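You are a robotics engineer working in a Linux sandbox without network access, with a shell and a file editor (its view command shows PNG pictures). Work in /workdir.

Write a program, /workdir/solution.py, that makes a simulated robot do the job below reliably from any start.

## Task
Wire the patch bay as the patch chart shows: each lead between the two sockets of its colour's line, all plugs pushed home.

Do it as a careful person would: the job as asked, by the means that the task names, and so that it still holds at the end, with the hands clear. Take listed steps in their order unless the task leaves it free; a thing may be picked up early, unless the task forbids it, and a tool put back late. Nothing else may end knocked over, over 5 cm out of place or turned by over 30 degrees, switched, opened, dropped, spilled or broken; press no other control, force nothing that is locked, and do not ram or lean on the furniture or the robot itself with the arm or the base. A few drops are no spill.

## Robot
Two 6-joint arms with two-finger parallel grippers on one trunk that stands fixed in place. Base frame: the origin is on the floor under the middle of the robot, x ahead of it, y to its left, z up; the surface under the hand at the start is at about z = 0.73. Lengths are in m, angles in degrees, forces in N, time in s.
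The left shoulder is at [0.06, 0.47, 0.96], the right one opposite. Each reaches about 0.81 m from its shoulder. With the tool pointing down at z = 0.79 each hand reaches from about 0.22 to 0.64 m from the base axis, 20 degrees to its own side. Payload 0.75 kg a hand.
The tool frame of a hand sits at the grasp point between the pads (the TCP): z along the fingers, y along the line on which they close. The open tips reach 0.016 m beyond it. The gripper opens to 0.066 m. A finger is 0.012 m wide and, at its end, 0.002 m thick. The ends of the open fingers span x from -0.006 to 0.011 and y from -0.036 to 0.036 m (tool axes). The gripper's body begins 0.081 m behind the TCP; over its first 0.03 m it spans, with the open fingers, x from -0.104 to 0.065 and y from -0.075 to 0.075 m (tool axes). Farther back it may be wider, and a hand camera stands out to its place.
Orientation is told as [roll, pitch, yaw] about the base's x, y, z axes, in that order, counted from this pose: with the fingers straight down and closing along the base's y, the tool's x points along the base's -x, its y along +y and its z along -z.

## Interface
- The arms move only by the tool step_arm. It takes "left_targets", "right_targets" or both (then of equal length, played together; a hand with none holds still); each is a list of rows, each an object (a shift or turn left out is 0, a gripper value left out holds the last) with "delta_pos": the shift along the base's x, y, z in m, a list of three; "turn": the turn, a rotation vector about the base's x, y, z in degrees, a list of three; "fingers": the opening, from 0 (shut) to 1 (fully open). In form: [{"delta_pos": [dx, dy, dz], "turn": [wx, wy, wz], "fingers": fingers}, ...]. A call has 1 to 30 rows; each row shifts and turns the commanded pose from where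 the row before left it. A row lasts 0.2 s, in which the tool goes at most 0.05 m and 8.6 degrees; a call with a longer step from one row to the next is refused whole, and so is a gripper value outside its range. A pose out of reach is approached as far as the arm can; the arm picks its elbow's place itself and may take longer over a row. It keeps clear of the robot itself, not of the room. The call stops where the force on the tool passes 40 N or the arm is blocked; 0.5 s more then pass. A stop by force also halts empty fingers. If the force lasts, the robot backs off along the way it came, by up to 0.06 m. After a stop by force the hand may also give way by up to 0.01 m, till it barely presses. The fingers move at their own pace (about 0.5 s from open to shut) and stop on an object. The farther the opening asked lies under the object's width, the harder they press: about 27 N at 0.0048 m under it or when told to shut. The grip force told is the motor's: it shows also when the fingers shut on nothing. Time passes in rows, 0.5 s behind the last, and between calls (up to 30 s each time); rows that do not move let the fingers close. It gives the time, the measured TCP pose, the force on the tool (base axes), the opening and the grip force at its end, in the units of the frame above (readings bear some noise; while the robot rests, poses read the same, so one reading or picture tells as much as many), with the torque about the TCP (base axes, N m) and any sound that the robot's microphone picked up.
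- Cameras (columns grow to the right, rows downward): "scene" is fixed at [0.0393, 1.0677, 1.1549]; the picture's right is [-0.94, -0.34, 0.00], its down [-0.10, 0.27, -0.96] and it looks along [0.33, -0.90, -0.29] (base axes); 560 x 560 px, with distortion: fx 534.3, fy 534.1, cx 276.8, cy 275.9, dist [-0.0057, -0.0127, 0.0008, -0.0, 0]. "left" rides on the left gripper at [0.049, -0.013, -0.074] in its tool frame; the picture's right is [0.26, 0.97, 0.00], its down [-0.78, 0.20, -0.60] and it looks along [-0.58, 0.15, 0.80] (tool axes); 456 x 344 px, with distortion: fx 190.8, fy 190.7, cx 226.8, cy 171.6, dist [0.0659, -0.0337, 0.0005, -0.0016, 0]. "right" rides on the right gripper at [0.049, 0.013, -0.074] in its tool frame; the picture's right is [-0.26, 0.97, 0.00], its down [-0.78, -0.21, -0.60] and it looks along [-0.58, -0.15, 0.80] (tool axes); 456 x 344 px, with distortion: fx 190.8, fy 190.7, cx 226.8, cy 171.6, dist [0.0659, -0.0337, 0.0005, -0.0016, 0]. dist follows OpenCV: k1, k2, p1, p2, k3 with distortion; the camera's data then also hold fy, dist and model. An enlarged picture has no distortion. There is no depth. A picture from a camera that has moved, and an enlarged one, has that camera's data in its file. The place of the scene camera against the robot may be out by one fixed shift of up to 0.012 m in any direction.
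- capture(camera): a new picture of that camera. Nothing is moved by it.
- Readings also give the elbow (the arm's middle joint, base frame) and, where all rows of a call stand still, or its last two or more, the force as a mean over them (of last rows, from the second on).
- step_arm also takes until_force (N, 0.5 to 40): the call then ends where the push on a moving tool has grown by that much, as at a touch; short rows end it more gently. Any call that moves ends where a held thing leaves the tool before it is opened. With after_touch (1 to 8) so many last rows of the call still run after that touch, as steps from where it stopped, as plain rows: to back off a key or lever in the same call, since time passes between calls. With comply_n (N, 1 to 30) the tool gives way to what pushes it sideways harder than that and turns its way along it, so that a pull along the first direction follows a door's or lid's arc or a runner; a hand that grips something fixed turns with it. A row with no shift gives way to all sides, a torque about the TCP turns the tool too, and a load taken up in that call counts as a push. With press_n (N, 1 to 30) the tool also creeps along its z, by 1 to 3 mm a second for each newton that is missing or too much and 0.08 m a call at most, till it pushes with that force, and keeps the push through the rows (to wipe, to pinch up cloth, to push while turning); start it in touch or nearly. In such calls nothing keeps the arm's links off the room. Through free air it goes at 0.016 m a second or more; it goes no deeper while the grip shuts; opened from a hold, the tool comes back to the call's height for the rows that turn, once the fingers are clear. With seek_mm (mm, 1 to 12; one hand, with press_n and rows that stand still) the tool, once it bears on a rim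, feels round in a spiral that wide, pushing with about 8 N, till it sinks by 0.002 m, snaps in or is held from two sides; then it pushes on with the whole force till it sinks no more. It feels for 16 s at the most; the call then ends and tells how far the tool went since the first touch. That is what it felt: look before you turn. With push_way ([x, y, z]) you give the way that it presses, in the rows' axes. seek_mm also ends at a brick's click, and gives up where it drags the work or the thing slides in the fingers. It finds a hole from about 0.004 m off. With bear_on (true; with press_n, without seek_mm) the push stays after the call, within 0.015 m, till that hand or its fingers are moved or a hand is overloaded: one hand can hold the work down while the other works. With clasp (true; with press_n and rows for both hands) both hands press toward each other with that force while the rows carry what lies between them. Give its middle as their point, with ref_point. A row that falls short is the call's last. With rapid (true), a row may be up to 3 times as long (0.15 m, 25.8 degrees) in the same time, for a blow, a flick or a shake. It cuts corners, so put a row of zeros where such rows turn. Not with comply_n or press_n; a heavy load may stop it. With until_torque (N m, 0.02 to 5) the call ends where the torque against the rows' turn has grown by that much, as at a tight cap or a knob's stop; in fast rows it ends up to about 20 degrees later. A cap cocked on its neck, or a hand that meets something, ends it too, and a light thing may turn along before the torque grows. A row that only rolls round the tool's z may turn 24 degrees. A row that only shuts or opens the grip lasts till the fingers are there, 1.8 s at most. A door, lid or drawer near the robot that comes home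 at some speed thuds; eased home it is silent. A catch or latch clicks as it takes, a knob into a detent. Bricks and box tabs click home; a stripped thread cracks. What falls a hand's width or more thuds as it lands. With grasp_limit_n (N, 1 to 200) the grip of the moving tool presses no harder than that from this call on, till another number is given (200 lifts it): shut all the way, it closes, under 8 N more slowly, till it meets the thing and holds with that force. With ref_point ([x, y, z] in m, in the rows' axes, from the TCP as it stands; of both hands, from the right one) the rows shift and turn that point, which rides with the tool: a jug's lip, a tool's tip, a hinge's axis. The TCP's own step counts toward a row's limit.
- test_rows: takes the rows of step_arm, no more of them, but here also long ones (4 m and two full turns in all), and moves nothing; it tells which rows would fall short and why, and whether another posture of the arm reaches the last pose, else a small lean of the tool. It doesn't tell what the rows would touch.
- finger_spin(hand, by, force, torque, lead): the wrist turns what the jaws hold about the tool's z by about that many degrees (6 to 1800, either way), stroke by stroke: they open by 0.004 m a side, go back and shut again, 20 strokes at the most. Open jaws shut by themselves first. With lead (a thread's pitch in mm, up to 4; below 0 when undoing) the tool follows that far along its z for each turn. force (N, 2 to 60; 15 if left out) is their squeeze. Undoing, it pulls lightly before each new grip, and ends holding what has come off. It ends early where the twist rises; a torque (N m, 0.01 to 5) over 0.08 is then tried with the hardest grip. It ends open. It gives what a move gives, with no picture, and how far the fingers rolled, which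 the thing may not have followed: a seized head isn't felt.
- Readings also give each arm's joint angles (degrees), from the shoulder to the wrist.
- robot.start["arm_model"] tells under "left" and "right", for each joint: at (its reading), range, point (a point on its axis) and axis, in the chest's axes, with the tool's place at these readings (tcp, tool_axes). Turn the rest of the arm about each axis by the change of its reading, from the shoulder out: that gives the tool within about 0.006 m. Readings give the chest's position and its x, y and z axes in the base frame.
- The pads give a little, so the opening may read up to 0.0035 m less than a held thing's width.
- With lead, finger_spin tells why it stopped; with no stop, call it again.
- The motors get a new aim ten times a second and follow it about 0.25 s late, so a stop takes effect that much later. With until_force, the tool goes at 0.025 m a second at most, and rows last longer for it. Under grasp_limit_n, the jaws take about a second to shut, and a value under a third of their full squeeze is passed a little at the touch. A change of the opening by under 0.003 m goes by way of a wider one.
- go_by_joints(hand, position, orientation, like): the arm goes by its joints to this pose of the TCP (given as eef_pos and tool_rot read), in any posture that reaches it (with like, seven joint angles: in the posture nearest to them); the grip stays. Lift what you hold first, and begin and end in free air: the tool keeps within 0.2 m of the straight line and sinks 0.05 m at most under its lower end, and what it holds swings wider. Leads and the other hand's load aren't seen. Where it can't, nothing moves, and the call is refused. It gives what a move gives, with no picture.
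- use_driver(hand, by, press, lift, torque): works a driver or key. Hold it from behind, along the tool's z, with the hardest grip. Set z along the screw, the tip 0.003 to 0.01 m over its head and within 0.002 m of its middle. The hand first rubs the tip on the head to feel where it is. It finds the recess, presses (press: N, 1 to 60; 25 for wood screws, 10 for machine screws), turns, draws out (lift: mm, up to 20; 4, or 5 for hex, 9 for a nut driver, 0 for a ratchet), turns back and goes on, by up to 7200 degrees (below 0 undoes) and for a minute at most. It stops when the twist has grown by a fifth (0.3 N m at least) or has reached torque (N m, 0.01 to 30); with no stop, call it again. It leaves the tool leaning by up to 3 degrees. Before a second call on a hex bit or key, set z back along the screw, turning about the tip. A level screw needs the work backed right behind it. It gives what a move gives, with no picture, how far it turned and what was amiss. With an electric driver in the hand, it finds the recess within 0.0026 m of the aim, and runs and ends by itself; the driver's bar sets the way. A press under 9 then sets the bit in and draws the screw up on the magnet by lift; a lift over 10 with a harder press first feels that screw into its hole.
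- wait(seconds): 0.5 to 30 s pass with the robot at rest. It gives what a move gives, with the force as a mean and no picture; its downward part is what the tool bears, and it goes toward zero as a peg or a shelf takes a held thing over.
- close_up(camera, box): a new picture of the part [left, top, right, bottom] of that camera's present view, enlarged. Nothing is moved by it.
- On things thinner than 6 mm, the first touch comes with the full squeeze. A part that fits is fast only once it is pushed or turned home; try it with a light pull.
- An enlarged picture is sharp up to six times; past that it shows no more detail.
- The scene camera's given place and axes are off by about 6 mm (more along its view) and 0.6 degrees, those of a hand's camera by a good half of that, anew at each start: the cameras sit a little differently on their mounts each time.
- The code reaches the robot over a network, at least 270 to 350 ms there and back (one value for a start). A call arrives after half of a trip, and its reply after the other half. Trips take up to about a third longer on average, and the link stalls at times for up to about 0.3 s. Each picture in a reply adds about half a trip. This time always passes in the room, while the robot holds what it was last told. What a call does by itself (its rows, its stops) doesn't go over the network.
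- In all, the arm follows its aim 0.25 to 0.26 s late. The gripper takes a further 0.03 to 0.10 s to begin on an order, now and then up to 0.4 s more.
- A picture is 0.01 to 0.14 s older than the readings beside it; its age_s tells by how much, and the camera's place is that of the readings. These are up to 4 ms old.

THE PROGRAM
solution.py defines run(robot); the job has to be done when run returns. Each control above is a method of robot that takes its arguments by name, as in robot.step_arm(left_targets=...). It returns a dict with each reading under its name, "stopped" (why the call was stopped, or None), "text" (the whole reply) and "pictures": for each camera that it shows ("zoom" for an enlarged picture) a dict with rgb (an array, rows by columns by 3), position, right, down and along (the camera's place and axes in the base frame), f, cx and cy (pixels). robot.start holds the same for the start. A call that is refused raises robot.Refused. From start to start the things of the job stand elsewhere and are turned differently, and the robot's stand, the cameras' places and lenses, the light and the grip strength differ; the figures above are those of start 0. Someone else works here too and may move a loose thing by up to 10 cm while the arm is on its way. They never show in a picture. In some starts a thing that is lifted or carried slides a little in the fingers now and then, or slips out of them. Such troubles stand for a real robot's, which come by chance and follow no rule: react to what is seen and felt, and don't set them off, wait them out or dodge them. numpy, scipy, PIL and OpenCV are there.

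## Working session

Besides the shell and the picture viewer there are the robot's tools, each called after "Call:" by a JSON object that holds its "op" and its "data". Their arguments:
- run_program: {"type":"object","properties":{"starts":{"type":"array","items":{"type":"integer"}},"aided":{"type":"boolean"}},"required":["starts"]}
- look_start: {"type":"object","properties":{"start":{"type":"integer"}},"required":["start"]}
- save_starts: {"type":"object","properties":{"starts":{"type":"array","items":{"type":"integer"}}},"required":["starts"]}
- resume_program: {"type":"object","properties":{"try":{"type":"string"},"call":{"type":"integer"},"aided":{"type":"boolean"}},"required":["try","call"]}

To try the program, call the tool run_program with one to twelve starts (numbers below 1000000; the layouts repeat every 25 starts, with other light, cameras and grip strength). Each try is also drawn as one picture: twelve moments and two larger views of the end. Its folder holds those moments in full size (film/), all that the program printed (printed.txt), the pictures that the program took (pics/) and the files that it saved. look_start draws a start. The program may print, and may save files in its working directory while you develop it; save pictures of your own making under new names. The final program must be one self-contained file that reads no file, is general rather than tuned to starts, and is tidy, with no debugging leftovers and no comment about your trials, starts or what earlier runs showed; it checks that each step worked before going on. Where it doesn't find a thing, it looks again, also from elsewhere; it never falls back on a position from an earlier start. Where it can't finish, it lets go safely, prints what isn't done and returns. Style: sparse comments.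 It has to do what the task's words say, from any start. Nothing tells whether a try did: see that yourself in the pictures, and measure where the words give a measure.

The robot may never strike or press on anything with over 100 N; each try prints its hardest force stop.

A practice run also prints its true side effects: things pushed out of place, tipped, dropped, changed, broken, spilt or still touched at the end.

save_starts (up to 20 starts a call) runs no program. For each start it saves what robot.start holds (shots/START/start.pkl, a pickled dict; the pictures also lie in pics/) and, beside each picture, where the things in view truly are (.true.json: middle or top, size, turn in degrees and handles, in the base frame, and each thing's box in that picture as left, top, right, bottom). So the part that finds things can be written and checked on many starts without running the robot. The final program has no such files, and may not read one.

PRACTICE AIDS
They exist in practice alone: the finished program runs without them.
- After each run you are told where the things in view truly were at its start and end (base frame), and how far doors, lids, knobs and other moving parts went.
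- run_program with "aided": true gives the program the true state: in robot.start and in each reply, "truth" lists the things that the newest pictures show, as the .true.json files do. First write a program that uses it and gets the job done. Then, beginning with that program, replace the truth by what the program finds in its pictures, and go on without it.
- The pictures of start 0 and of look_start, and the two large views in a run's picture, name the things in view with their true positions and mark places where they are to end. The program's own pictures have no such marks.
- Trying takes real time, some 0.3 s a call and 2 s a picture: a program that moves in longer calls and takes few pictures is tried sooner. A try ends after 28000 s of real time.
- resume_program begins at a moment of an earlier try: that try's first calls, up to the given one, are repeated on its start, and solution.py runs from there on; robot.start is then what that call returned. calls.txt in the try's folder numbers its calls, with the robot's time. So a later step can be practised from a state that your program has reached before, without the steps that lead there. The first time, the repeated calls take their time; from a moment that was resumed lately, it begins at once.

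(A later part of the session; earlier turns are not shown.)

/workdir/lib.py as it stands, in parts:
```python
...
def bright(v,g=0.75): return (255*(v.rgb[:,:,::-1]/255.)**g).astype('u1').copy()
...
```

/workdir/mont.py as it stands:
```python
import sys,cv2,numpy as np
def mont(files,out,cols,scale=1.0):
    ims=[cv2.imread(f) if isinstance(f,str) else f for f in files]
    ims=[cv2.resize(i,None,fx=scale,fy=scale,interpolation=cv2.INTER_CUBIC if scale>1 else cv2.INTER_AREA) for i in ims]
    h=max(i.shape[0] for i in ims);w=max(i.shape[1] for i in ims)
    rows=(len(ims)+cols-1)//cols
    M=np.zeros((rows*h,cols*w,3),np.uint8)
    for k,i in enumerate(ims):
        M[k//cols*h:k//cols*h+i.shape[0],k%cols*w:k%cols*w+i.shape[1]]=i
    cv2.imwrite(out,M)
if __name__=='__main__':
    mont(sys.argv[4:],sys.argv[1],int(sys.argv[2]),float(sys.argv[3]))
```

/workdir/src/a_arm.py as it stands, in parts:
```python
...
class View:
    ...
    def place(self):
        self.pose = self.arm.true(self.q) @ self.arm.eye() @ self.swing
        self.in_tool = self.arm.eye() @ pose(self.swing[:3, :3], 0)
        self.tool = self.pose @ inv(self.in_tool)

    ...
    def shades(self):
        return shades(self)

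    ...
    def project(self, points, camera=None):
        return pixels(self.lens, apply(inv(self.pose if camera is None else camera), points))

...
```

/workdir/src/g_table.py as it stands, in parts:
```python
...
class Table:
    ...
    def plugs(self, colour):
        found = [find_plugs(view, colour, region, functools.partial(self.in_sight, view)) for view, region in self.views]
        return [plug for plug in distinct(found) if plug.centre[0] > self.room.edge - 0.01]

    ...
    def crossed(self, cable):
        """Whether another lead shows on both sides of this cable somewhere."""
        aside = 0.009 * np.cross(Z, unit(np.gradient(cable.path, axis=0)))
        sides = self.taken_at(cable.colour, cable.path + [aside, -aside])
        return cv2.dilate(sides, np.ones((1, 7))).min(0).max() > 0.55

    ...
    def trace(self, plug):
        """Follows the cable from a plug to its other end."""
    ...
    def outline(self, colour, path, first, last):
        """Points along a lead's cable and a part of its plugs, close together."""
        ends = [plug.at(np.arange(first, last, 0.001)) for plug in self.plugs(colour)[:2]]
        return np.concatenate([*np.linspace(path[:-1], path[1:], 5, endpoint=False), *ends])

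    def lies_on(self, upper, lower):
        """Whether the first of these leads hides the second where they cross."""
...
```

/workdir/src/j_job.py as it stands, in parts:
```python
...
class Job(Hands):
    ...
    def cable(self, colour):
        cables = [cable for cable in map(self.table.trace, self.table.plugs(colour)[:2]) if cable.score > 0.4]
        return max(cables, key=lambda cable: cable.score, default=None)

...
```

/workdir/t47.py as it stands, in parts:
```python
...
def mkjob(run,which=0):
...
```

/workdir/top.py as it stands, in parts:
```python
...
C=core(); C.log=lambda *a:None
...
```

Call:
{"op": "run_program", "data": {"starts": [50,53,58,59,60,61,68,91,94,96]}}

```text
start 50: the program ran to its end; ended at 1140 s after 683 calls; force stops 0; side effects: none; picture: runs/020_start50/film.png
truly, at the start (base frame, m): red patch lead middle [0.402, 0.295, 0.74]; red patch plug middle [0.413, 0.196, 0.737], turned 175.0 degrees; red patch plug middle [0.37, 0.2, 0.737], turned 175.0 degrees; yellow patch lead middle [0.259, -0.247, 0.733]; yellow patch plug middle [0.233, -0.149, 0.737], turned 2.0 degrees; yellow patch plug middle [0.277, -0.148, 0.737], turned 2.0 degrees; green patch lead middle [0.422, 0.383, 0.733]; green patch plug middle [0.466, 0.293, 0.737], turned -166.0 degrees; green patch plug middle [0.424, 0.282, 0.737], turned -166.0 degrees; blue patch lead middle [0.347, -0.229, 0.733]; blue patch plug middle [0.343, -0.128, 0.737], turned -10.0 degrees; blue patch plug middle [0.386, -0.135, 0.737], turned -10.0 degrees; orange patch lead middle [0.318, 0.306, 0.733]; orange patch plug middle [0.314, 0.205, 0.737], turned 165.0 degrees; orange patch plug middle [0.272, 0.216, 0.737], turned 165.0 degrees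; white patch lead middle [0.392, 0.105, 0.733]
truly, at the end (base frame, m): red patch lead middle [0.354, 0.153, 0.776]; red patch plug middle [0.45, 0.181, 0.806], turned -90.0 degrees; red patch plug middle [0.45, 0.115, 0.766], turned -90.0 degrees; yellow patch lead middle [0.356, 0.16, 0.774]; yellow patch plug middle [0.45, 0.148, 0.806], turned -90.0 degrees; yellow patch plug middle [0.45, 0.18, 0.766], turned -90.0 degrees; green patch lead middle [0.354, 0.084, 0.773]; green patch plug middle [0.45, 0.114, 0.806], turned -90.0 degrees; green patch plug middle [0.45, 0.049, 0.766], turned -90.0 degrees; blue patch lead middle [0.36, 0.113, 0.774]; blue patch plug middle [0.45, 0.082, 0.806], turned -90.0 degrees; blue patch plug middle [0.45, 0.147, 0.766], turned -90.0 degrees; orange patch lead middle [0.365, 0.003, 0.774]; orange patch plug middle [0.45, -0.05, 0.766], turned -91.0 degrees; orange patch plug middle [0.45, 0.048, 0.806], turned -90.0 degrees; white patch lead middle [0.355, 0.047, 0.77]

start 53: the program ran to its end; ended at 1347 s after 782 calls; force stops 0; side effects: none; picture: runs/020_start53/film.png
truly, at the start (base frame, m): red patch lead middle [0.353, 0.287, 0.733]; red patch plug middle [0.359, 0.187, 0.737], turned 173.0 degrees; red patch plug middle [0.315, 0.192, 0.737], turned 173.0 degrees; yellow patch lead middle [0.302, -0.232, 0.734]; yellow patch plug middle [0.264, -0.136, 0.737], turned 9.0 degrees; yellow patch plug middle [0.307, -0.133, 0.737], turned 12.0 degrees; green patch lead middle [0.452, 0.385, 0.733]; green patch plug middle [0.473, 0.286, 0.737], turned 180.0 degrees; green patch plug middle [0.429, 0.287, 0.737], turned 180.0 degrees; blue patch lead middle [0.357, -0.197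, 0.736]; blue patch plug middle [0.35, -0.097, 0.737], turned -10.0 degrees; blue patch plug middle [0.394, -0.101, 0.737], turned -9.0 degrees; orange patch lead middle [0.297, 0.432, 0.733]; orange patch plug middle [0.323, 0.334, 0.737], turned -178.0 degrees; orange patch plug middle [0.279, 0.332, 0.737], turned -177.0 degrees; white patch lead middle [0.409, 0.185, 0.733]
truly, at the end (base frame, m): red patch lead middle [0.356, 0.156, 0.771]; red patch plug middle [0.451, 0.181, 0.806], turned -90.0 degrees; red patch plug middle [0.451, 0.115, 0.766], turned -90.0 degrees; yellow patch lead middle [0.357, 0.166, 0.77]; yellow patch plug middle [0.451, 0.148, 0.806], turned -91.0 degrees; yellow patch plug middle [0.451, 0.181, 0.766], turned -90.0 degrees; green patch lead middle [0.354, 0.085, 0.774]; green patch plug middle [0.451, 0.115, 0.806], turned -90.0 degrees; green patch plug middle [0.451, 0.049, 0.766], turned -90.0 degrees; blue patch lead middle [0.36, 0.114, 0.774]; blue patch plug middle [0.449, 0.082, 0.806], turned -91.0 degrees; blue patch plug middle [0.451, 0.148, 0.766], turned -90.0 degrees; orange patch lead middle [0.358, -0.001, 0.779]; orange patch plug middle [0.45, -0.05, 0.766], turned -91.0 degrees; orange patch plug middle [0.45, 0.049, 0.806], turned -90.0 degrees; white patch lead middle [0.354, 0.049, 0.772]

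start 58: the program ran to its end; ended at 1357 s after 808 calls; force stops 0; side effects: none; picture: runs/020_start58/film.png
truly, at the start (base frame, m): red patch lead middle [0.401, 0.204, 0.733]; red patch plug middle [0.418, 0.104, 0.737], turned 176.0 degrees; red patch plug middle [0.374, 0.106, 0.737], turned 177.0 degrees; yellow patch lead middle [0.299, -0.294, 0.733]; yellow patch plug middle [0.246, -0.208, 0.737], turned 19.0 degrees; yellow patch plug middle [0.287, -0.193, 0.737], turned 19.0 degrees; green patch lead middle [0.446, 0.302, 0.733]; green patch plug middle [0.466, 0.204, 0.737], turned 178.0 degrees; green patch plug middle [0.412, 0.204, 0.737], turned 172.0 degrees; blue patch lead middle [0.367, -0.234, 0.733]; blue patch plug middle [0.355, -0.134, 0.737], turned -5.0 degrees; blue patch plug middle [0.398, -0.138, 0.737], turned -5.0 degrees; orange patch lead middle [0.248, 0.261, 0.733]; orange patch plug middle [0.276, 0.164, 0.737], turned -176.0 degrees; orange patch plug middle [0.232, 0.161, 0.737], turned -176.0 degrees; white patch lead middle [0.291, 0.018, 0.733]
truly, at the end (base frame, m): red patch lead middle [0.349, 0.04, 0.774]; red patch plug middle [0.446, 0.074, 0.806], turned -89.0 degrees; red patch plug middle [0.447, 0.008, 0.766], turned -89.0 degrees; yellow patch lead middle [0.353, 0.054, 0.775]; yellow patch plug middle [0.446, 0.041, 0.806], turned -89.0 degrees; yellow patch plug middle [0.446, 0.074, 0.766], turned -89.0 degrees; green patch lead middle [0.351, -0.025, 0.773]; green patch plug middle [0.447, 0.008, 0.806], turned -89.0 degrees; green patch plug middle [0.447, -0.058, 0.766], turned -89.0 degrees; blue patch lead middle [0.357, 0.005, 0.773]; blue patch plug middle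 [0.448, -0.025, 0.806], turned -89.0 degrees; blue patch plug middle [0.446, 0.041, 0.766], turned -89.0 degrees; orange patch lead middle [0.357, -0.107, 0.78]; orange patch plug middle [0.45, -0.157, 0.766], turned -90.0 degrees; orange patch plug middle [0.448, -0.058, 0.806], turned -88.0 degrees; white patch lead middle [0.352, -0.062, 0.773]

start 59: the program ran to its end; ended at 1333 s after 768 calls; force stops 0; side effects: none; picture: runs/020_start59/film.png
truly, at the start (base frame, m): red patch lead middle [0.41, 0.264, 0.733]; red patch plug middle [0.436, 0.166, 0.737], turned -178.0 degrees; red patch plug middle [0.392, 0.165, 0.737], turned -178.0 degrees; yellow patch lead middle [0.311, -0.323, 0.733]; yellow patch plug middle [0.287, -0.225, 0.737], turned 1.0 degrees; yellow patch plug middle [0.331, -0.224, 0.737], turned 1.0 degrees; green patch lead middle [0.501, 0.283, 0.733]; green patch plug middle [0.516, 0.183, 0.737], turned 176.0 degrees; green patch plug middle [0.472, 0.186, 0.737], turned 176.0 degrees; blue patch lead middle [0.395, -0.323, 0.733]; blue patch plug middle [0.364, -0.227, 0.737], turned 5.0 degrees; blue patch plug middle [0.408, -0.223, 0.737], turned 5.0 degrees; orange patch lead middle [0.281, 0.247, 0.733]; orange patch plug middle [0.336, 0.163, 0.737], turned -159.0 degrees; orange patch plug middle [0.295, 0.147, 0.737], turned -159.0 degrees; white patch lead middle [0.365, -0.002, 0.733]
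truly, at the end (base frame, m): red patch lead middle [0.38, 0.04, 0.775]; red patch plug middle [0.477, 0.069, 0.806], turned -90.0 degrees; red patch plug middle [0.477, 0.003, 0.766], turned -90.0 degrees; yellow patch lead middle [0.383, 0.052, 0.774]; yellow patch plug middle [0.476, 0.036, 0.806], turned -91.0 degrees; yellow patch plug middle [0.477, 0.069, 0.766], turned -90.0 degrees; green patch lead middle [0.381, -0.026, 0.771]; green patch plug middle [0.477, 0.003, 0.806], turned -90.0 degrees; green patch plug middle [0.476, -0.063, 0.766], turned -91.0 degrees; blue patch lead middle [0.387, 0.003, 0.774]; blue patch plug middle [0.476, -0.03, 0.806], turned -91.0 degrees; blue patch plug middle [0.477, 0.036, 0.766], turned -90.0 degrees; orange patch lead middle [0.39, -0.108, 0.775]; orange patch plug middle [0.475, -0.161, 0.766], turned -91.0 degrees; orange patch plug middle [0.476, -0.063, 0.806], turned -90.0 degrees; white patch lead middle [0.38, -0.065, 0.77]

start 60: the program ran to its end; ended at 1290 s after 742 calls; force stops 0; side effects: none; picture: runs/020_start60/film.png
truly, at the start (base frame, m): red patch lead middle [0.364, 0.315, 0.733]; red patch plug middle [0.395, 0.218, 0.737], turned -175.0 degrees; red patch plug middle [0.351, 0.214, 0.737], turned -175.0 degrees; yellow patch lead middle [0.271, -0.256, 0.733]; yellow patch plug middle [0.239, -0.16, 0.737], turned 6.0 degrees; yellow patch plug middle [0.283, -0.155, 0.737], turned 6.0 degrees; green patch lead middle [0.455, 0.339, 0.733]; green patch plug middle [0.477, 0.24, 0.737], turned 180.0 degrees; green patch plug middle [0.433, 0.24, 0.737], turned -180.0 degrees; blue patch lead middle [0.357, -0.335, 0.733]; blue patch plug middle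 [0.338, -0.236, 0.737], turned -2.0 degrees; blue patch plug middle [0.382, -0.237, 0.737], turned -2.0 degrees; orange patch lead middle [0.301, 0.28, 0.733]; orange patch plug middle [0.311, 0.179, 0.737], turned 173.0 degrees; orange patch plug middle [0.268, 0.184, 0.737], turned 174.0 degrees; white patch lead middle [0.304, 0.071, 0.733]
truly, at the end (base frame, m): red patch lead middle [0.344, 0.092, 0.773]; red patch plug middle [0.441, 0.122, 0.806], turned -91.0 degrees; red patch plug middle [0.44, 0.056, 0.766], turned -91.0 degrees; yellow patch lead middle [0.347, 0.107, 0.773]; yellow patch plug middle [0.44, 0.089, 0.806], turned -91.0 degrees; yellow patch plug middle [0.441, 0.122, 0.766], turned -90.0 degrees; green patch lead middle [0.344, 0.029, 0.77]; green patch plug middle [0.44, 0.056, 0.806], turned -91.0 degrees; green patch plug middle [0.439, -0.01, 0.766], turned -91.0 degrees; blue patch lead middle [0.35, 0.055, 0.773]; blue patch plug middle [0.44, 0.023, 0.806], turned -91.0 degrees; blue patch plug middle [0.441, 0.089, 0.766], turned -90.0 degrees; orange patch lead middle [0.353, -0.055, 0.775]; orange patch plug middle [0.438, -0.109, 0.766], turned -91.0 degrees; orange patch plug middle [0.439, -0.01, 0.806], turned -90.0 degrees; white patch lead middle [0.344, -0.012, 0.768]

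start 61: the program ran to its end; ended at 1324 s after 770 calls; force stops 0; side effects: none; picture: runs/020_start61/film.png
truly, at the start (base frame, m): red patch lead middle [0.414, 0.4, 0.733]; red patch plug middle [0.446, 0.304, 0.737], turned -175.0 degrees; red patch plug middle [0.402, 0.3, 0.737], turned -175.0 degrees; yellow patch lead middle [0.443, -0.126, 0.733]; yellow patch plug middle [0.411, -0.031, 0.737], turned 6.0 degrees; yellow patch plug middle [0.455, -0.026, 0.737], turned 6.0 degrees; green patch lead middle [0.438, 0.257, 0.733]; green patch plug middle [0.453, 0.191, 0.737], turned -147.0 degrees; green patch plug middle [0.416, 0.167, 0.737], turned -147.0 degrees; blue patch lead middle [0.322, -0.223, 0.733]; blue patch plug middle [0.304, -0.123, 0.737], turned -2.0 degrees; blue patch plug middle [0.348, -0.125, 0.737], turned -2.0 degrees; orange patch lead middle [0.28, 0.363, 0.733]; orange patch plug middle [0.343, 0.284, 0.737], turned -154.0 degrees; orange patch plug middle [0.303, 0.265, 0.737], turned -154.0 degrees; white patch lead middle [0.384, 0.156, 0.733]
truly, at the end (base frame, m): red patch lead middle [0.403, 0.149, 0.775]; red patch plug middle [0.5, 0.181, 0.806], turned -90.0 degrees; red patch plug middle [0.5, 0.115, 0.766], turned -90.0 degrees; yellow patch lead middle [0.407, 0.164, 0.775]; yellow patch plug middle [0.5, 0.148, 0.806], turned -90.0 degrees; yellow patch plug middle [0.5, 0.181, 0.766], turned -90.0 degrees; green patch lead middle [0.424, 0.044, 0.779]; green patch plug middle [0.5, 0.049, 0.766], turned 90.0 degrees; green patch plug middle [0.5, 0.115, 0.806], turned 90.0 degrees; blue patch lead middle [0.409, 0.112, 0.776]; blue patch plug middle [0.5, 0.082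, 0.806], turned -90.0 degrees; blue patch plug middle [0.5, 0.148, 0.766], turned -89.0 degrees; orange patch lead middle [0.408, -0.001, 0.779]; orange patch plug middle [0.5, -0.05, 0.766], turned -91.0 degrees; orange patch plug middle [0.5, 0.049, 0.806], turned -90.0 degrees; white patch lead middle [0.409, 0.024, 0.781]

start 68: the program ran to its end; ended at 1334 s after 765 calls; force stops 0; side effects: none; picture: runs/020_start68/film.png
truly, at the start (base frame, m): red patch lead middle [0.407, 0.268, 0.733]; red patch plug middle [0.445, 0.174, 0.737], turned -171.0 degrees; red patch plug middle [0.401, 0.167, 0.737], turned -171.0 degrees; yellow patch lead middle [0.297, -0.283, 0.733]; yellow patch plug middle [0.307, -0.182, 0.737], turned -18.0 degrees; yellow patch plug middle [0.348, -0.196, 0.737], turned -18.0 degrees; green patch lead middle [0.482, 0.366, 0.733]; green patch plug middle [0.519, 0.272, 0.737], turned -170.0 degrees; green patch plug middle [0.476, 0.265, 0.737], turned -170.0 degrees; blue patch lead middle [0.448, -0.295, 0.733]; blue patch plug middle [0.402, -0.204, 0.737], turned 14.0 degrees; blue patch plug middle [0.445, -0.194, 0.737], turned 14.0 degrees; orange patch lead middle [0.333, 0.24, 0.733]; orange patch plug middle [0.357, 0.142, 0.737], turned -179.0 degrees; orange patch plug middle [0.313, 0.141, 0.737], turned -179.0 degrees; white patch lead middle [0.276, 0.11, 0.733]
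truly, at the end (base frame, m): red patch lead middle [0.376, 0.079, 0.774]; red patch plug middle [0.471, 0.116, 0.806], turned -87.0 degrees; red patch plug middle [0.475, 0.05, 0.766], turned -87.0 degrees; yellow patch lead middle [0.379, 0.093, 0.774]; yellow patch plug middle [0.472, 0.083, 0.806], turned -88.0 degrees; yellow patch plug middle [0.471, 0.115, 0.766], turned -87.0 degrees; green patch lead middle [0.38, 0.014, 0.774]; green patch plug middle [0.475, 0.05, 0.806], turned -87.0 degrees; green patch plug middle [0.478, -0.016, 0.766], turned -87.0 degrees; blue patch lead middle [0.384, 0.045, 0.775]; blue patch plug middle [0.476, 0.017, 0.806], turned -88.0 degrees; blue patch plug middle [0.473, 0.082, 0.766], turned -87.0 degrees; orange patch lead middle [0.388, -0.071, 0.78]; orange patch plug middle [0.483, -0.115, 0.766], turned -88.0 degrees; orange patch plug middle [0.478, -0.016, 0.806], turned -87.0 degrees; white patch lead middle [0.382, -0.022, 0.773]

start 91: the program ran to its end; ended at 1212 s after 722 calls; force stops 0; side effects: none; picture: runs/020_start91/film.png
truly, at the start (base frame, m): red patch lead middle [0.37, 0.234, 0.733]; red patch plug middle [0.401, 0.137, 0.737], turned -177.0 degrees; red patch plug middle [0.334, 0.133, 0.737], turned 172.0 degrees; yellow patch lead middle [0.246, -0.361, 0.733]; yellow patch plug middle [0.244, -0.259, 0.737], turned -11.0 degrees; yellow patch plug middle [0.291, -0.27, 0.737], turned -14.0 degrees; green patch lead middle [0.455, 0.289, 0.733]; green patch plug middle [0.477, 0.19, 0.737], turned 180.0 degrees; green patch plug middle [0.433, 0.19, 0.737], turned -180.0 degrees; blue patch lead middle [0.32, -0.32, 0.733]; blue patch plug middle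 [0.344, -0.222, 0.737], turned -27.0 degrees; blue patch plug middle [0.383, -0.242, 0.737], turned -26.0 degrees; orange patch lead middle [0.223, 0.2, 0.733]; orange patch plug middle [0.293, 0.128, 0.737], turned -148.0 degrees; orange patch plug middle [0.256, 0.104, 0.737], turned -148.0 degrees; white patch lead middle [0.391, 0.117, 0.733]
truly, at the end (base frame, m): red patch lead middle [0.354, 0.05, 0.775]; red patch plug middle [0.45, 0.08, 0.806], turned -90.0 degrees; red patch plug middle [0.45, 0.014, 0.766], turned -90.0 degrees; yellow patch lead middle [0.356, 0.06, 0.774]; yellow patch plug middle [0.45, 0.048, 0.806], turned -90.0 degrees; yellow patch plug middle [0.45, 0.08, 0.766], turned -90.0 degrees; green patch lead middle [0.354, -0.016, 0.772]; green patch plug middle [0.45, 0.014, 0.806], turned -90.0 degrees; green patch plug middle [0.45, -0.052, 0.766], turned -90.0 degrees; blue patch lead middle [0.36, 0.013, 0.773]; blue patch plug middle [0.45, -0.018, 0.806], turned -90.0 degrees; blue patch plug middle [0.45, 0.047, 0.766], turned -90.0 degrees; orange patch lead middle [0.363, -0.097, 0.775]; orange patch plug middle [0.45, -0.15, 0.766], turned -90.0 degrees; orange patch plug middle [0.45, -0.052, 0.806], turned -90.0 degrees; white patch lead middle [0.354, -0.055, 0.771]

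start 94: the program ran to its end; ended at 1477 s after 834 calls; force stops 1, the hardest at 40 N; side effects: none; picture: runs/020_start94/film.png
truly, at the start (base frame, m): red patch lead middle [0.373, 0.209, 0.733]; red patch plug middle [0.387, 0.109, 0.737], turned 175.0 degrees; red patch plug middle [0.343, 0.113, 0.737], turned 175.0 degrees; yellow patch lead middle [0.289, -0.347, 0.733]; yellow patch plug middle [0.241, -0.259, 0.737], turned 16.0 degrees; yellow patch plug middle [0.283, -0.247, 0.737], turned 16.0 degrees; green patch lead middle [0.44, 0.287, 0.733]; green patch plug middle [0.466, 0.189, 0.737], turned -177.0 degrees; green patch plug middle [0.422, 0.187, 0.737], turned -177.0 degrees; blue patch lead middle [0.377, -0.268, 0.733]; blue patch plug middle [0.356, -0.169, 0.737], turned -1.0 degrees; blue patch plug middle [0.4, -0.17, 0.737], turned -1.0 degrees; orange patch lead middle [0.35, 0.324, 0.733]; orange patch plug middle [0.369, 0.224, 0.737], turned 178.0 degrees; orange patch plug middle [0.325, 0.226, 0.737], turned 178.0 degrees; white patch lead middle [0.23, 0.048, 0.733]
truly, at the end (base frame, m): red patch lead middle [0.334, 0.048, 0.774]; red patch plug middle [0.432, 0.075, 0.806], turned -93.0 degrees; red patch plug middle [0.428, 0.009, 0.766], turned -93.0 degrees; yellow patch lead middle [0.337, 0.059, 0.774]; yellow patch plug middle [0.43, 0.042, 0.806], turned -93.0 degrees; yellow patch plug middle [0.432, 0.075, 0.766], turned -92.0 degrees; green patch lead middle [0.331, -0.017, 0.771]; green patch plug middle [0.428, 0.009, 0.806], turned -93.0 degrees; green patch plug middle [0.425, -0.057, 0.766], turned -93.0 degrees; blue patch lead middle [0.338, 0.013, 0.773]; blue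 patch plug middle [0.427, -0.024, 0.806], turned -93.0 degrees; blue patch plug middle [0.43, 0.042, 0.766], turned -92.0 degrees; orange patch lead middle [0.336, -0.099, 0.773]; orange patch plug middle [0.42, -0.156, 0.766], turned -93.0 degrees; orange patch plug middle [0.425, -0.057, 0.806], turned -93.0 degrees; white patch lead middle [0.33, -0.06, 0.769]

start 96: the program ran to its end; ended at 1198 s after 747 calls; force stops 1, the hardest at 40 N; side effects: none; picture: runs/020_start96/film.png
truly, at the start (base frame, m): red patch lead middle [0.373, 0.276, 0.733]; red patch plug middle [0.402, 0.179, 0.737], turned -176.0 degrees; red patch plug middle [0.358, 0.176, 0.737], turned -176.0 degrees; yellow patch lead middle [0.257, -0.4, 0.733]; yellow patch plug middle [0.248, -0.3, 0.737], turned -8.0 degrees; yellow patch plug middle [0.292, -0.305, 0.737], turned -8.0 degrees; green patch lead middle [0.455, 0.289, 0.733]; green patch plug middle [0.477, 0.19, 0.737], turned 180.0 degrees; green patch plug middle [0.433, 0.19, 0.737], turned -180.0 degrees; blue patch lead middle [0.362, -0.236, 0.733]; blue patch plug middle [0.378, -0.136, 0.737], turned -22.0 degrees; blue patch plug middle [0.419, -0.153, 0.737], turned -22.0 degrees; orange patch lead middle [0.235, 0.242, 0.733]; orange patch plug middle [0.304, 0.168, 0.737], turned -150.0 degrees; orange patch plug middle [0.266, 0.146, 0.737], turned -150.0 degrees; white patch lead middle [0.416, 0.064, 0.733]
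truly, at the end (base frame, m): red patch lead middle [0.353, 0.05, 0.774]; red patch plug middle [0.45, 0.08, 0.806], turned -90.0 degrees; red patch plug middle [0.45, 0.015, 0.766], turned -90.0 degrees; yellow patch lead middle [0.356, 0.063, 0.774]; yellow patch plug middle [0.45, 0.048, 0.806], turned -90.0 degrees; yellow patch plug middle [0.45, 0.08, 0.766], turned -90.0 degrees; green patch lead middle [0.354, -0.015, 0.772]; green patch plug middle [0.45, 0.014, 0.806], turned -90.0 degrees; green patch plug middle [0.449, -0.051, 0.766], turned -90.0 degrees; blue patch lead middle [0.36, 0.014, 0.774]; blue patch plug middle [0.45, -0.018, 0.806], turned -91.0 degrees; blue patch plug middle [0.449, 0.047, 0.766], turned -90.0 degrees; orange patch lead middle [0.363, -0.096, 0.773]; orange patch plug middle [0.45, -0.15, 0.766], turned -91.0 degrees; orange patch plug middle [0.45, -0.051, 0.806], turned -90.0 degrees; white patch lead middle [0.355, -0.06, 0.772]
```

```bash
cd /workdir; mkdir -p old/src_020; cp src/*.py old/src_020/; cp solution.py old/sol_020.py; python3 sumlog.py 020 | grep -E "^##|!|STOP|THUD|POP|setb|tight"; python3 t90.py | grep -E "^020|^\["; grep -h firmer runs/020*/log.txt; wc -c runs/020*/printed.txt
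```

```text
## runs/020_start50
 229   409 yellow 0 L 13 15 0 : pc snap seat[-15.5 0. ] 0.93 0.78 (covered blue by white) !white cannot be moved
setbacks {'orange': 0, 'yellow': 0, 'blue': 0, 'purple': 0, 'red': 0, 'white': 0, 'green': 0}
## runs/020_start53
 305   564 yellow fan L 9 22 0 : SETDOWN (covered blue by white) !white cannot be moved
setbacks {'orange': 0, 'yellow': 0, 'blue': 0, 'purple': 0, 'red': 0, 'white': 0, 'green': 0}
## runs/020_start58
 229   382 yellow lift to R 2 0 0 35 0 [0.04 0.09] -45 : !fingers did not close well on yellow cable
 454   796 white 3 R -3 22 0 : pc STOP(stopped in row 4 (right hand): th) snap seat[-13.5 0. ] 0.89 0.59
setbacks {'orange': 0, 'yellow': 0, 'blue': 0, 'purple': 0, 'red': 0, 'white': 0, 'green': 0}
## runs/020_start59
 374   693 purple 5 R 7 22 0 : pc snap seat[-14.5 0. ] 0.93 0.89 (covered red by white) !white cannot be moved
setbacks {'orange': 0, 'yellow': 0, 'blue': 0, 'purple': 0, 'red': 0, 'white': 0, 'green': 0}
## runs/020_start60
setbacks {'orange': 0, 'yellow': 0, 'blue': 0, 'purple': 0, 'red': 0, 'white': 0, 'green': 0}
## runs/020_start61
 410   730 red 2 L 2 22 0 : THUD pc snap seat[-15. -0.5] 0.95 0.84
setbacks {'orange': 0, 'yellow': 0, 'blue': 0, 'purple': 0, 'red': 0, 'white': 0, 'green': 0}
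## runs/020_start68
 192   350 orange 7 R 9 30 0 : pc snap seat[-14. 0.5] 0.96 0.75 (covered yellow by white) !white cannot be moved
 288   541 yellow fan L 5 22 0 : SETDOWN (covered blue by white) !white cannot be moved
setbacks {'orange': 0, 'yellow': 0, 'blue': 0, 'purple': 0, 'red': 0, 'white': 0, 'green': 0}
## runs/020_start91
setbacks {'orange': 0, 'yellow': 0, 'blue': 0, 'purple': 0, 'red': 0, 'white': 0, 'green': 0}
## runs/020_start94
 265   485 yellow lift to R 3 0 0 35 0 [0.04 0.11] -45 : !fingers did not close well on yellow cable
 283   527 yellow lift to R 9 0 0 35 0 [0.04 0.11] -45 : STOP(stopped in row 1 (right hand): th)
 416   802 blue 1 L 7 22 0 : pc snap seat[-15.5 0.5] 0.98 0.82 (covered purple by white) !white cannot be moved
 552  1032 green 4 L 13 22 0 : pc STOP(stopped in row 3 (left hand): the) snap seat[-15.5 0.5] 0.96 0.77
setbacks {'orange': 0, 'yellow': 0, 'blue': 0, 'purple': 0, 'red': 0, 'white': 0, 'green': 0}
## runs/020_start96
 221   363 yellow lift to R 8 0 0 38 0 [0.04 0.11] -45 : !fingers did not close well on yellow cable
 300   515 blue lift to R 8 180 0 43 0 [0.05 0.05] -30 : STOP(stopped in row 1 (right hand): th)
setbacks {'orange': 0, 'yellow': 0, 'blue': 0, 'purple': 0, 'red': 0, 'white': 0, 'green': 0}
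020_start58 454 white 3 right snap ['B'] -13.5 0:8/-3 4:8/-5 8:9/-6 12:11/-7 16:21/3 0:17/-1 4:17/-1 8:19/-2 12:30/0 12:33/0
020_start61 461 white 3 left snap [] -16.0 0:9/-2 4:10/-3 8:11/-3 12:14/-3 16:25/2 16:29/2
020_start94 552 green 4 left snap ['B'] -15.5 0:10/-2 4:14/-1 4:17/-1 4:17/-1 8:18/-1 12:20/-1 16:27/1 0:26/-0 4:28/-0 8:30/-0
[((8, False), 1), ((8, True), 314), ((12, False), 1), ((12, True), 346), ((16, False), 2), ((16, True), 19), ((20, False), 1), ((20, True), 1)]
[((-24.0, False), 1), ((-19.0, False), 1), ((-18.0, False), 1), ((-17.0, True), 1), ((-16.5, False), 1), ((-16.5, True), 9), ((-16.0, True), 40), ((-15.5, True), 122), ((-15.0, True), 143), ((-14.5, False), 1), ((-14.5, True), 162), ((-14.0, True), 147), ((-13.5, True), 42), ((-13.0, True), 9), ((-12.5, True), 4), ((-12.0, True), 1)]
[535 t=942.8] firmer [ 6.424 -0.414  1.062]
[576 t=1014.8] firmer [ 6.855 -0.089  0.361]
[722 t=1233.6] firmer [5.559 0.098 0.101]
[514 t=945.1] firmer [ 7.125 -0.552 -0.292]
[550 t=1001.1] firmer [ 6.638  0.128 -0.229]
[683 t=1203.9] firmer [6.134 0.177 0.082]
[490 t=906.7] firmer [ 4.804 -0.226 -0.331]
[499 t=922.5] firmer [ 6.651 -0.009 -0.454]
[670 t=1187.4] firmer [ 5.998 -0.277  0.578]
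[744 t=1303.8] firmer [7.4   0.019 0.036]
[607 t=1126.8] firmer [ 3.206 -0.526 -1.473]
[283 t=496.3] firmer [7.132 0.774 0.182]
[658 t=1070.5] firmer [6.533 0.571 0.051]
0 runs/020_start50/printed.txt
0 runs/020_start53/printed.txt
0 runs/020_start58/printed.txt
0 runs/020_start59/printed.txt
0 runs/020_start60/printed.txt
0 runs/020_start61/printed.txt
0 runs/020_start68/printed.txt
0 runs/020_start91/printed.txt
0 runs/020_start94/printed.txt
0 runs/020_start96/printed.txt
0 total
```

```bash
cd /workdir; grep -A32 "===== blue 11" runs/020_start53/log.txt | cut -c1-150
```

```text
[668 t=1165.1] ===== blue 11 left 0 22 0
[670 t=1171.1] hover [1.  1.5 0. ] -1.5 0.94
[672 t=1173.0] hover [0.  0.5 0. ] 1.5 0.88
[672 t=1173.0] triangulated [-0.939 -0.999  1.5  ] -2.5 0.88
[672 t=1173.0] finger room -0.12 -0.003 0.028 
[673 t=1175.5] down [-0.871  0.102 -0.082] 0.4023260801128137
[674 t=1176.8] shut 0.4068176086703401 0.0123
[676 t=1178.2] lifted 0.87 [ 3.558  0.615 11.029] 22.3 0.0123 True
[676 t=1178.2] way (0, 0)
[679 t=1184.2] held 0.83 [ 3.868  0.548 11.051] 22.2 0.0123
[679 t=1184.2] hole [ 0.425 -0.425] 0.87
[680 t=1186.2] near [-3.801 -0.15   0.526]
[681 t=1191.1] poke [ 4.541 -0.429 -0.11 ]
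[682 t=1192.5] confirm [ 8.77  -0.261 -0.32 ]
[683 t=1194.2] push 0 [10.858 -0.299 -0.04 ]
[684 t=1195.8] push 4 [16.692 -0.484  0.045]
[685 t=1197.5] push 4 [18.762 -0.375 -0.13 ]
[686 t=1199.1] push 8 [24.108 -0.497 -0.111]
[687 t=1200.8]    step_arm None ['heard: snap']
[687 t=1200.8] push 8 [28.459 -0.496  0.206]
[688 t=1202.4] unloaded [28.446 -0.225  0.155]
[688 t=1202.4] let go 0.0123 32.8
[692 t=1206.3] follow [ 6 14 12] [ 6 14 12] [-0.054 -0.041  0.   ] 0.03527598432954643
[693 t=1206.3] seated blue [-15.5   0. ] 0.95 0.9
[698 t=1210.1] plugs yellow [(array([-0.04 ,  0.192]), 26, 0.67)]
[698 t=1210.1] ===== yellow 9 left 23 22 -10
[700 t=1216.3] hover [-0.25  3.    0.  ] -4.0 0.98
[702 t=1218.2] hover [0.25 0.25 0.  ] 0.8 0.97
[702 t=1218.2] triangulated [0. 0. 0.] 2.5 0.98
[702 t=1218.2] finger room -0.16 -0.003 0.028 
[704 t=1222.3] down [ 0.316 -0.229 -1.489] 1.2825138300920358
[705 t=1223.5] shut 1.012169514264194 0.012
[707 t=1225.0] lifted 0.9 [ 1.924  0.933 13.738] 22.7 0.0119 True
```

```bash
cd /workdir; grep -B1 -A3 "white cannot" runs/020_start{50,59,68,94}/log.txt | cut -c1-190; grep -B12 -A6 thud runs/020_start61/log.txt | cut -c1-170; cat top.py | head -50
```

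```text
runs/020_start50/log.txt-[264 t=475.7] covered blue by white
runs/020_start50/log.txt:[264 t=475.7] TROUBLE white cannot be moved
runs/020_start50/log.txt-[264 t=475.7] proper 1 ('right', 60, False)
runs/020_start50/log.txt-[264 t=475.7] ===== blue lift to right 4 0 15 87 0 [0.07 0.05] -45
runs/020_start50/log.txt-[266 t=489.9] cord -0.5 0.0 1.0
--
runs/020_start59/log.txt-[408 t=749.4] covered red by white
runs/020_start59/log.txt:[408 t=749.4] TROUBLE white cannot be moved
runs/020_start59/log.txt-[408 t=749.4] proper 1 ('left', 1, True)
runs/020_start59/log.txt-[408 t=749.4] ===== red 2 left 1 22 0
runs/020_start59/log.txt-[410 t=757.2] hover [ 0.25 -1.5   0.  ] 0.5 0.91
--
runs/020_start68/log.txt-[229 t=414.9] covered yellow by white
runs/020_start68/log.txt:[229 t=414.9] TROUBLE white cannot be moved
runs/020_start68/log.txt-[229 t=414.9] proper 1 ('right', 64, False)
runs/020_start68/log.txt-[229 t=414.9] ===== yellow lift to right 7 180 15 35 0 [0.04 0.09] -45
runs/020_start68/log.txt-[232 t=439.6] cord -3.0 0.0 0.97
--
runs/020_start68/log.txt-[306 t=566.6] covered blue by white
runs/020_start68/log.txt:[306 t=566.6] TROUBLE white cannot be moved
runs/020_start68/log.txt-[306 t=566.6] proper 1 ('right', 73, False)
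runs/020_start68/log.txt-[306 t=566.6] ===== blue lift to right 17 180 30 45 0 [0.03 0.05] -30
runs/020_start68/log.txt-[308 t=585.2] cord -0.5 -5.0 0.93
--
runs/020_start94/log.txt-[450 t=858.6] covered purple by white
runs/020_start94/log.txt:[450 t=858.6] TROUBLE white cannot be moved
runs/020_start94/log.txt-[450 t=858.6] proper 1 ('right', -3, True)
runs/020_start94/log.txt-[450 t=858.6] ===== purple 5 right -3 22 0
runs/020_start94/log.txt-[452 t=866.5] hover [-1.75  4.75  0.  ] -0.8 0.87
[410 t=730.5] berth purple [array([  9.012, -11.261])]
[410 t=730.5] plugs red [(array([-0.102,  0.405]), -92, 0.83), (array([-0.049,  0.408]), -97, 0.81)]
[410 t=730.5] proper 1 ('left', 2, True)
[410 t=730.5] ===== red 2 left 2 22 0
[412 t=736.9] hover [-0.5 -1.   0. ] -2.2 0.87
[414 t=738.8] hover [-0.5   0.25  0.  ] 0.8 0.85
[414 t=738.8] triangulated [ 0.181 -2.103 -3.   ] 0.0 0.86
[414 t=738.8] finger room -0.13 -0.003 0.028 covered
[415 t=741.4] down [-0.969 -1.988  0.577] -0.17198871360668555
[416 t=742.8] shut -0.6779394159712737 0.0121
[418 t=744.9] lifted 0.76 [ 2.872  0.288 11.133] 22.0 0.0121 True
[418 t=744.9] way (0, 0)
[419 t=750.5]    step_arm None ['heard: thud']
[422 t=756.4] held 0.88 [ 2.729  0.159 11.089] 21.7 0.0122
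[422 t=756.4] hole [-0.15 -0.  ] 0.82
[423 t=758.4] near [-1.983  0.009 -0.047]
[424 t=763.3] poke [ 5.799 -0.624 -0.168]
[425 t=764.7] confirm [ 9.097 -0.43  -0.171]
[426 t=766.5] push 0 [10.519 -1.444 -1.501]
from lib import *
from mont import mont
import sys
C=core(); C.log=lambda *a:None
def top(views,place,cell=0.0012):
    """rectified top view from four overview tiles"""
    x=place[0]+np.arange(0.13,-0.29,-cell); y=place[1]+np.arange(0.6,-0.6,-cell)
    G=np.dstack(np.broadcast_arrays(x[:,None],y[None,:],0.735))
    out=np.zeros(G.shape,np.uint8); best=np.full(G.shape[:2],-1e9)
    for v in views:
        px=v.project(G); im=C.sample(v.rgb,px); h,w=v.rgb.shape[:2]
        q=np.minimum(np.minimum(px[...,0],w-px[...,0]),np.minimum(px[...,1],h-px[...,1])*3)
        q=np.where(q<0,-1e8,np.minimum(q,60)-100*np.abs(G[...,1]-v.pose[1,3])-200*(cv2.blur(im.max(2),(15,15))<45))
        m=(q>best)&(q>-1e7); out[m]=im[m]; best[m]=q[m]
    return (255*(out[:,:,::-1]/255.)**0.75).astype('u1').copy()
def overs(path):
    rig,bay,V=replay(C,path); O=[v for v in V if v.tag=='over']
    return [O[i:i+4] for i in range(0,len(O)-3,4)]
if __name__=='__main__':
    ims=[]
    for spec in sys.argv[3:]:
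        run,ns=spec.split(':'); O=overs(f'runs/{run}/rec.pkl')
        for n in ns.split(','):
            if n=='L': o=next(o for o in O if len(o[0].kw['filled'])>=7)
            elif n=='E': o=O[-1]
            else: o=min(O,key=lambda o:abs(o[-1].n-int(n)))
            im=top(o,o[0].kw['place']); cv2.putText(im,f'{run} {o[-1].n}',(5,20),0,0.7,(0,255,255),2); ims.append(im)
    mont(ims,sys.argv[1],int(sys.argv[2]),1.0)
```

```bash
cd /workdir; python3 top.py v/a.png 2 020_start50:264 020_start59:408 020_start68:229,306 020_start94:450 020_start61:410,450 020_start58:229
```

```text
(no output)
```

View /workdir/v/a.png

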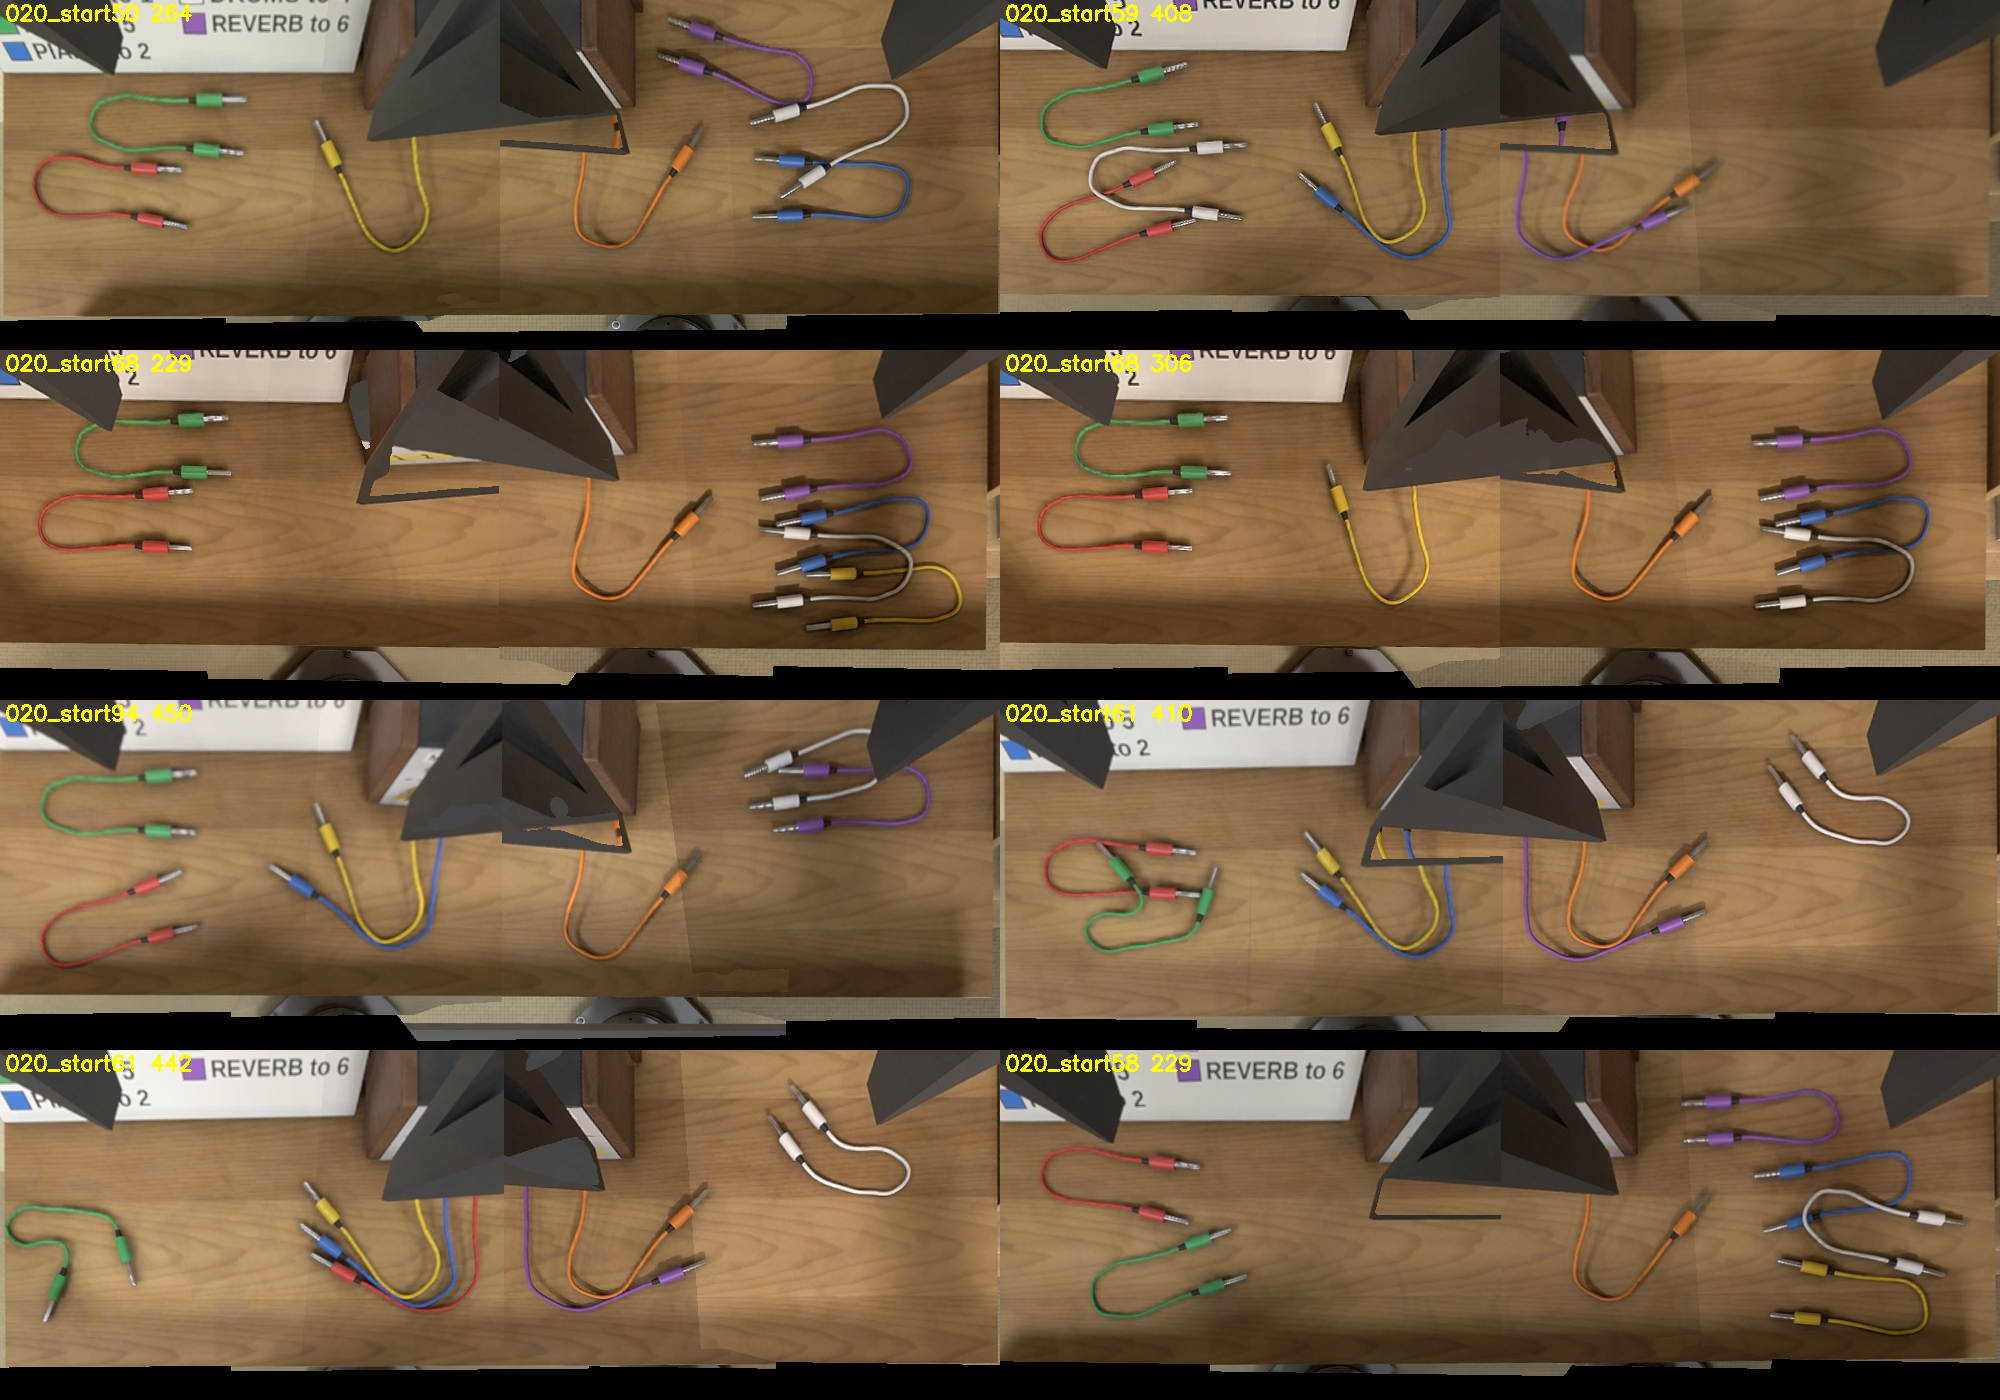

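```bash
cd /workdir; python3 sumlog.py 020 61 | head -16; cat > t94.py <<'E'
from t47 import *
job=mkjob(sys.argv[1],int(sys.argv[2])); a,b=sys.argv[3:5]
T=job.table
for c in (a,b): print(c,[(p.centre-job.bay.place[:3],round(p.score,2),round(T.trace(p).score,2)) for p in T.plugs(c)])
lower,upper=job.cable(a),job.cable(b)
points = T.outline(lower.colour, lower.path[2:-2], -0.012, 0.012)
gaps = np.linalg.norm(points[:, None, :2] - T.outline(upper.colour, upper.path, C.TAIL, C.TIP)[:, :2], axis=2).min(1)
print(gaps.min(),np.nonzero(gaps<0.004)[0],len(points)); seen = T.shades(points[gaps < 0.015], lower.colour)
print(seen[seen.sum(1).argmax(), gaps[gaps < 0.015] < 0.004].round(1), T.lies_on(upper,lower), T.lies_on(lower,upper), T.crossed(lower))
v=job.o[1]; im=cv2.resize(bright(v),None,fx=3,fy=3,interpolation=cv2.INTER_CUBIC); im2=im.copy()
for cab in (lower,upper):
    for p in v.project(cab.path): cv2.circle(im2,tuple(((p+0.5)*3).astype(int).tolist()),2,(255,255,0),-1)
cv2.imwrite('v/a.png',np.vstack([im[200:800],im2[200:800]]))
E
python3 t94.py 020_start61 410 red green
```

```text
## runs/020_start61
  48    67 red drag to L 0 0 0 24 0 [0.15 0.55] -88 :
  64    94 blue drag to R 0 180 0 6 0 [ 0.065 -0.51 ] 89 :
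  80   119 yellow drag to R 0 0 0 29 0 [ 0.15 -0.51] 83 :
  96   145 green drag to L 0 0 0 80 0 [0.15 0.37] -86 :
 112   175 white lift to L 1 0 0 35 0 [ 0.1 -0.07] 75 :
 133   221 white lift to R 18 0 30 90 15 [ 0.23 -0.49] 75 :
 151   259 orange lift to L 27 180 0 39 0 [ 0.04 -0.11] 45 :
 173   304 orange 7 R 12 22 0 : pc snap seat[-14. 0.] 0.96 0.73
 209   364 orange fan R 22 22 0 : SETDOWN
 228   390 green drag to L 0 0 0 90 0 [0.135 0.49 ] -84 :
 245   418 yellow lift to R 13 0 15 95 0 [0.05 0.03] -45 :
 266   464 yellow 0 L 12 22 0 : pc snap seat[-15. 0.] 0.94 0.8
 303   527 blue lift to R 7 180 -15 83 0 [0.1 0.01] -60 :
 322   573 blue 1 L 10 22 0 : pc snap seat[-14. 0.5] 0.98 0.83
 359   638 purple 5 R 37 22 -20 : pc snap seat[-14. 0.] 0.96 0.86 (covered red by green)
red [(array([-0.101,  0.405, -0.049]), np.float32(0.83), np.float64(0.92)), (array([-0.049,  0.409, -0.049]), np.float32(0.81), np.float64(0.9))]
green [(array([-0.112,  0.355, -0.049]), np.float32(0.89), np.float64(0.92)), (array([-0.073,  0.455, -0.049]), np.float32(0.82), np.float64(0.91))]
0.0022611162755989504 [ 41  42  91 141 191 241] 298
[1. 1. 1. 1. 1. 1.] False False False
```

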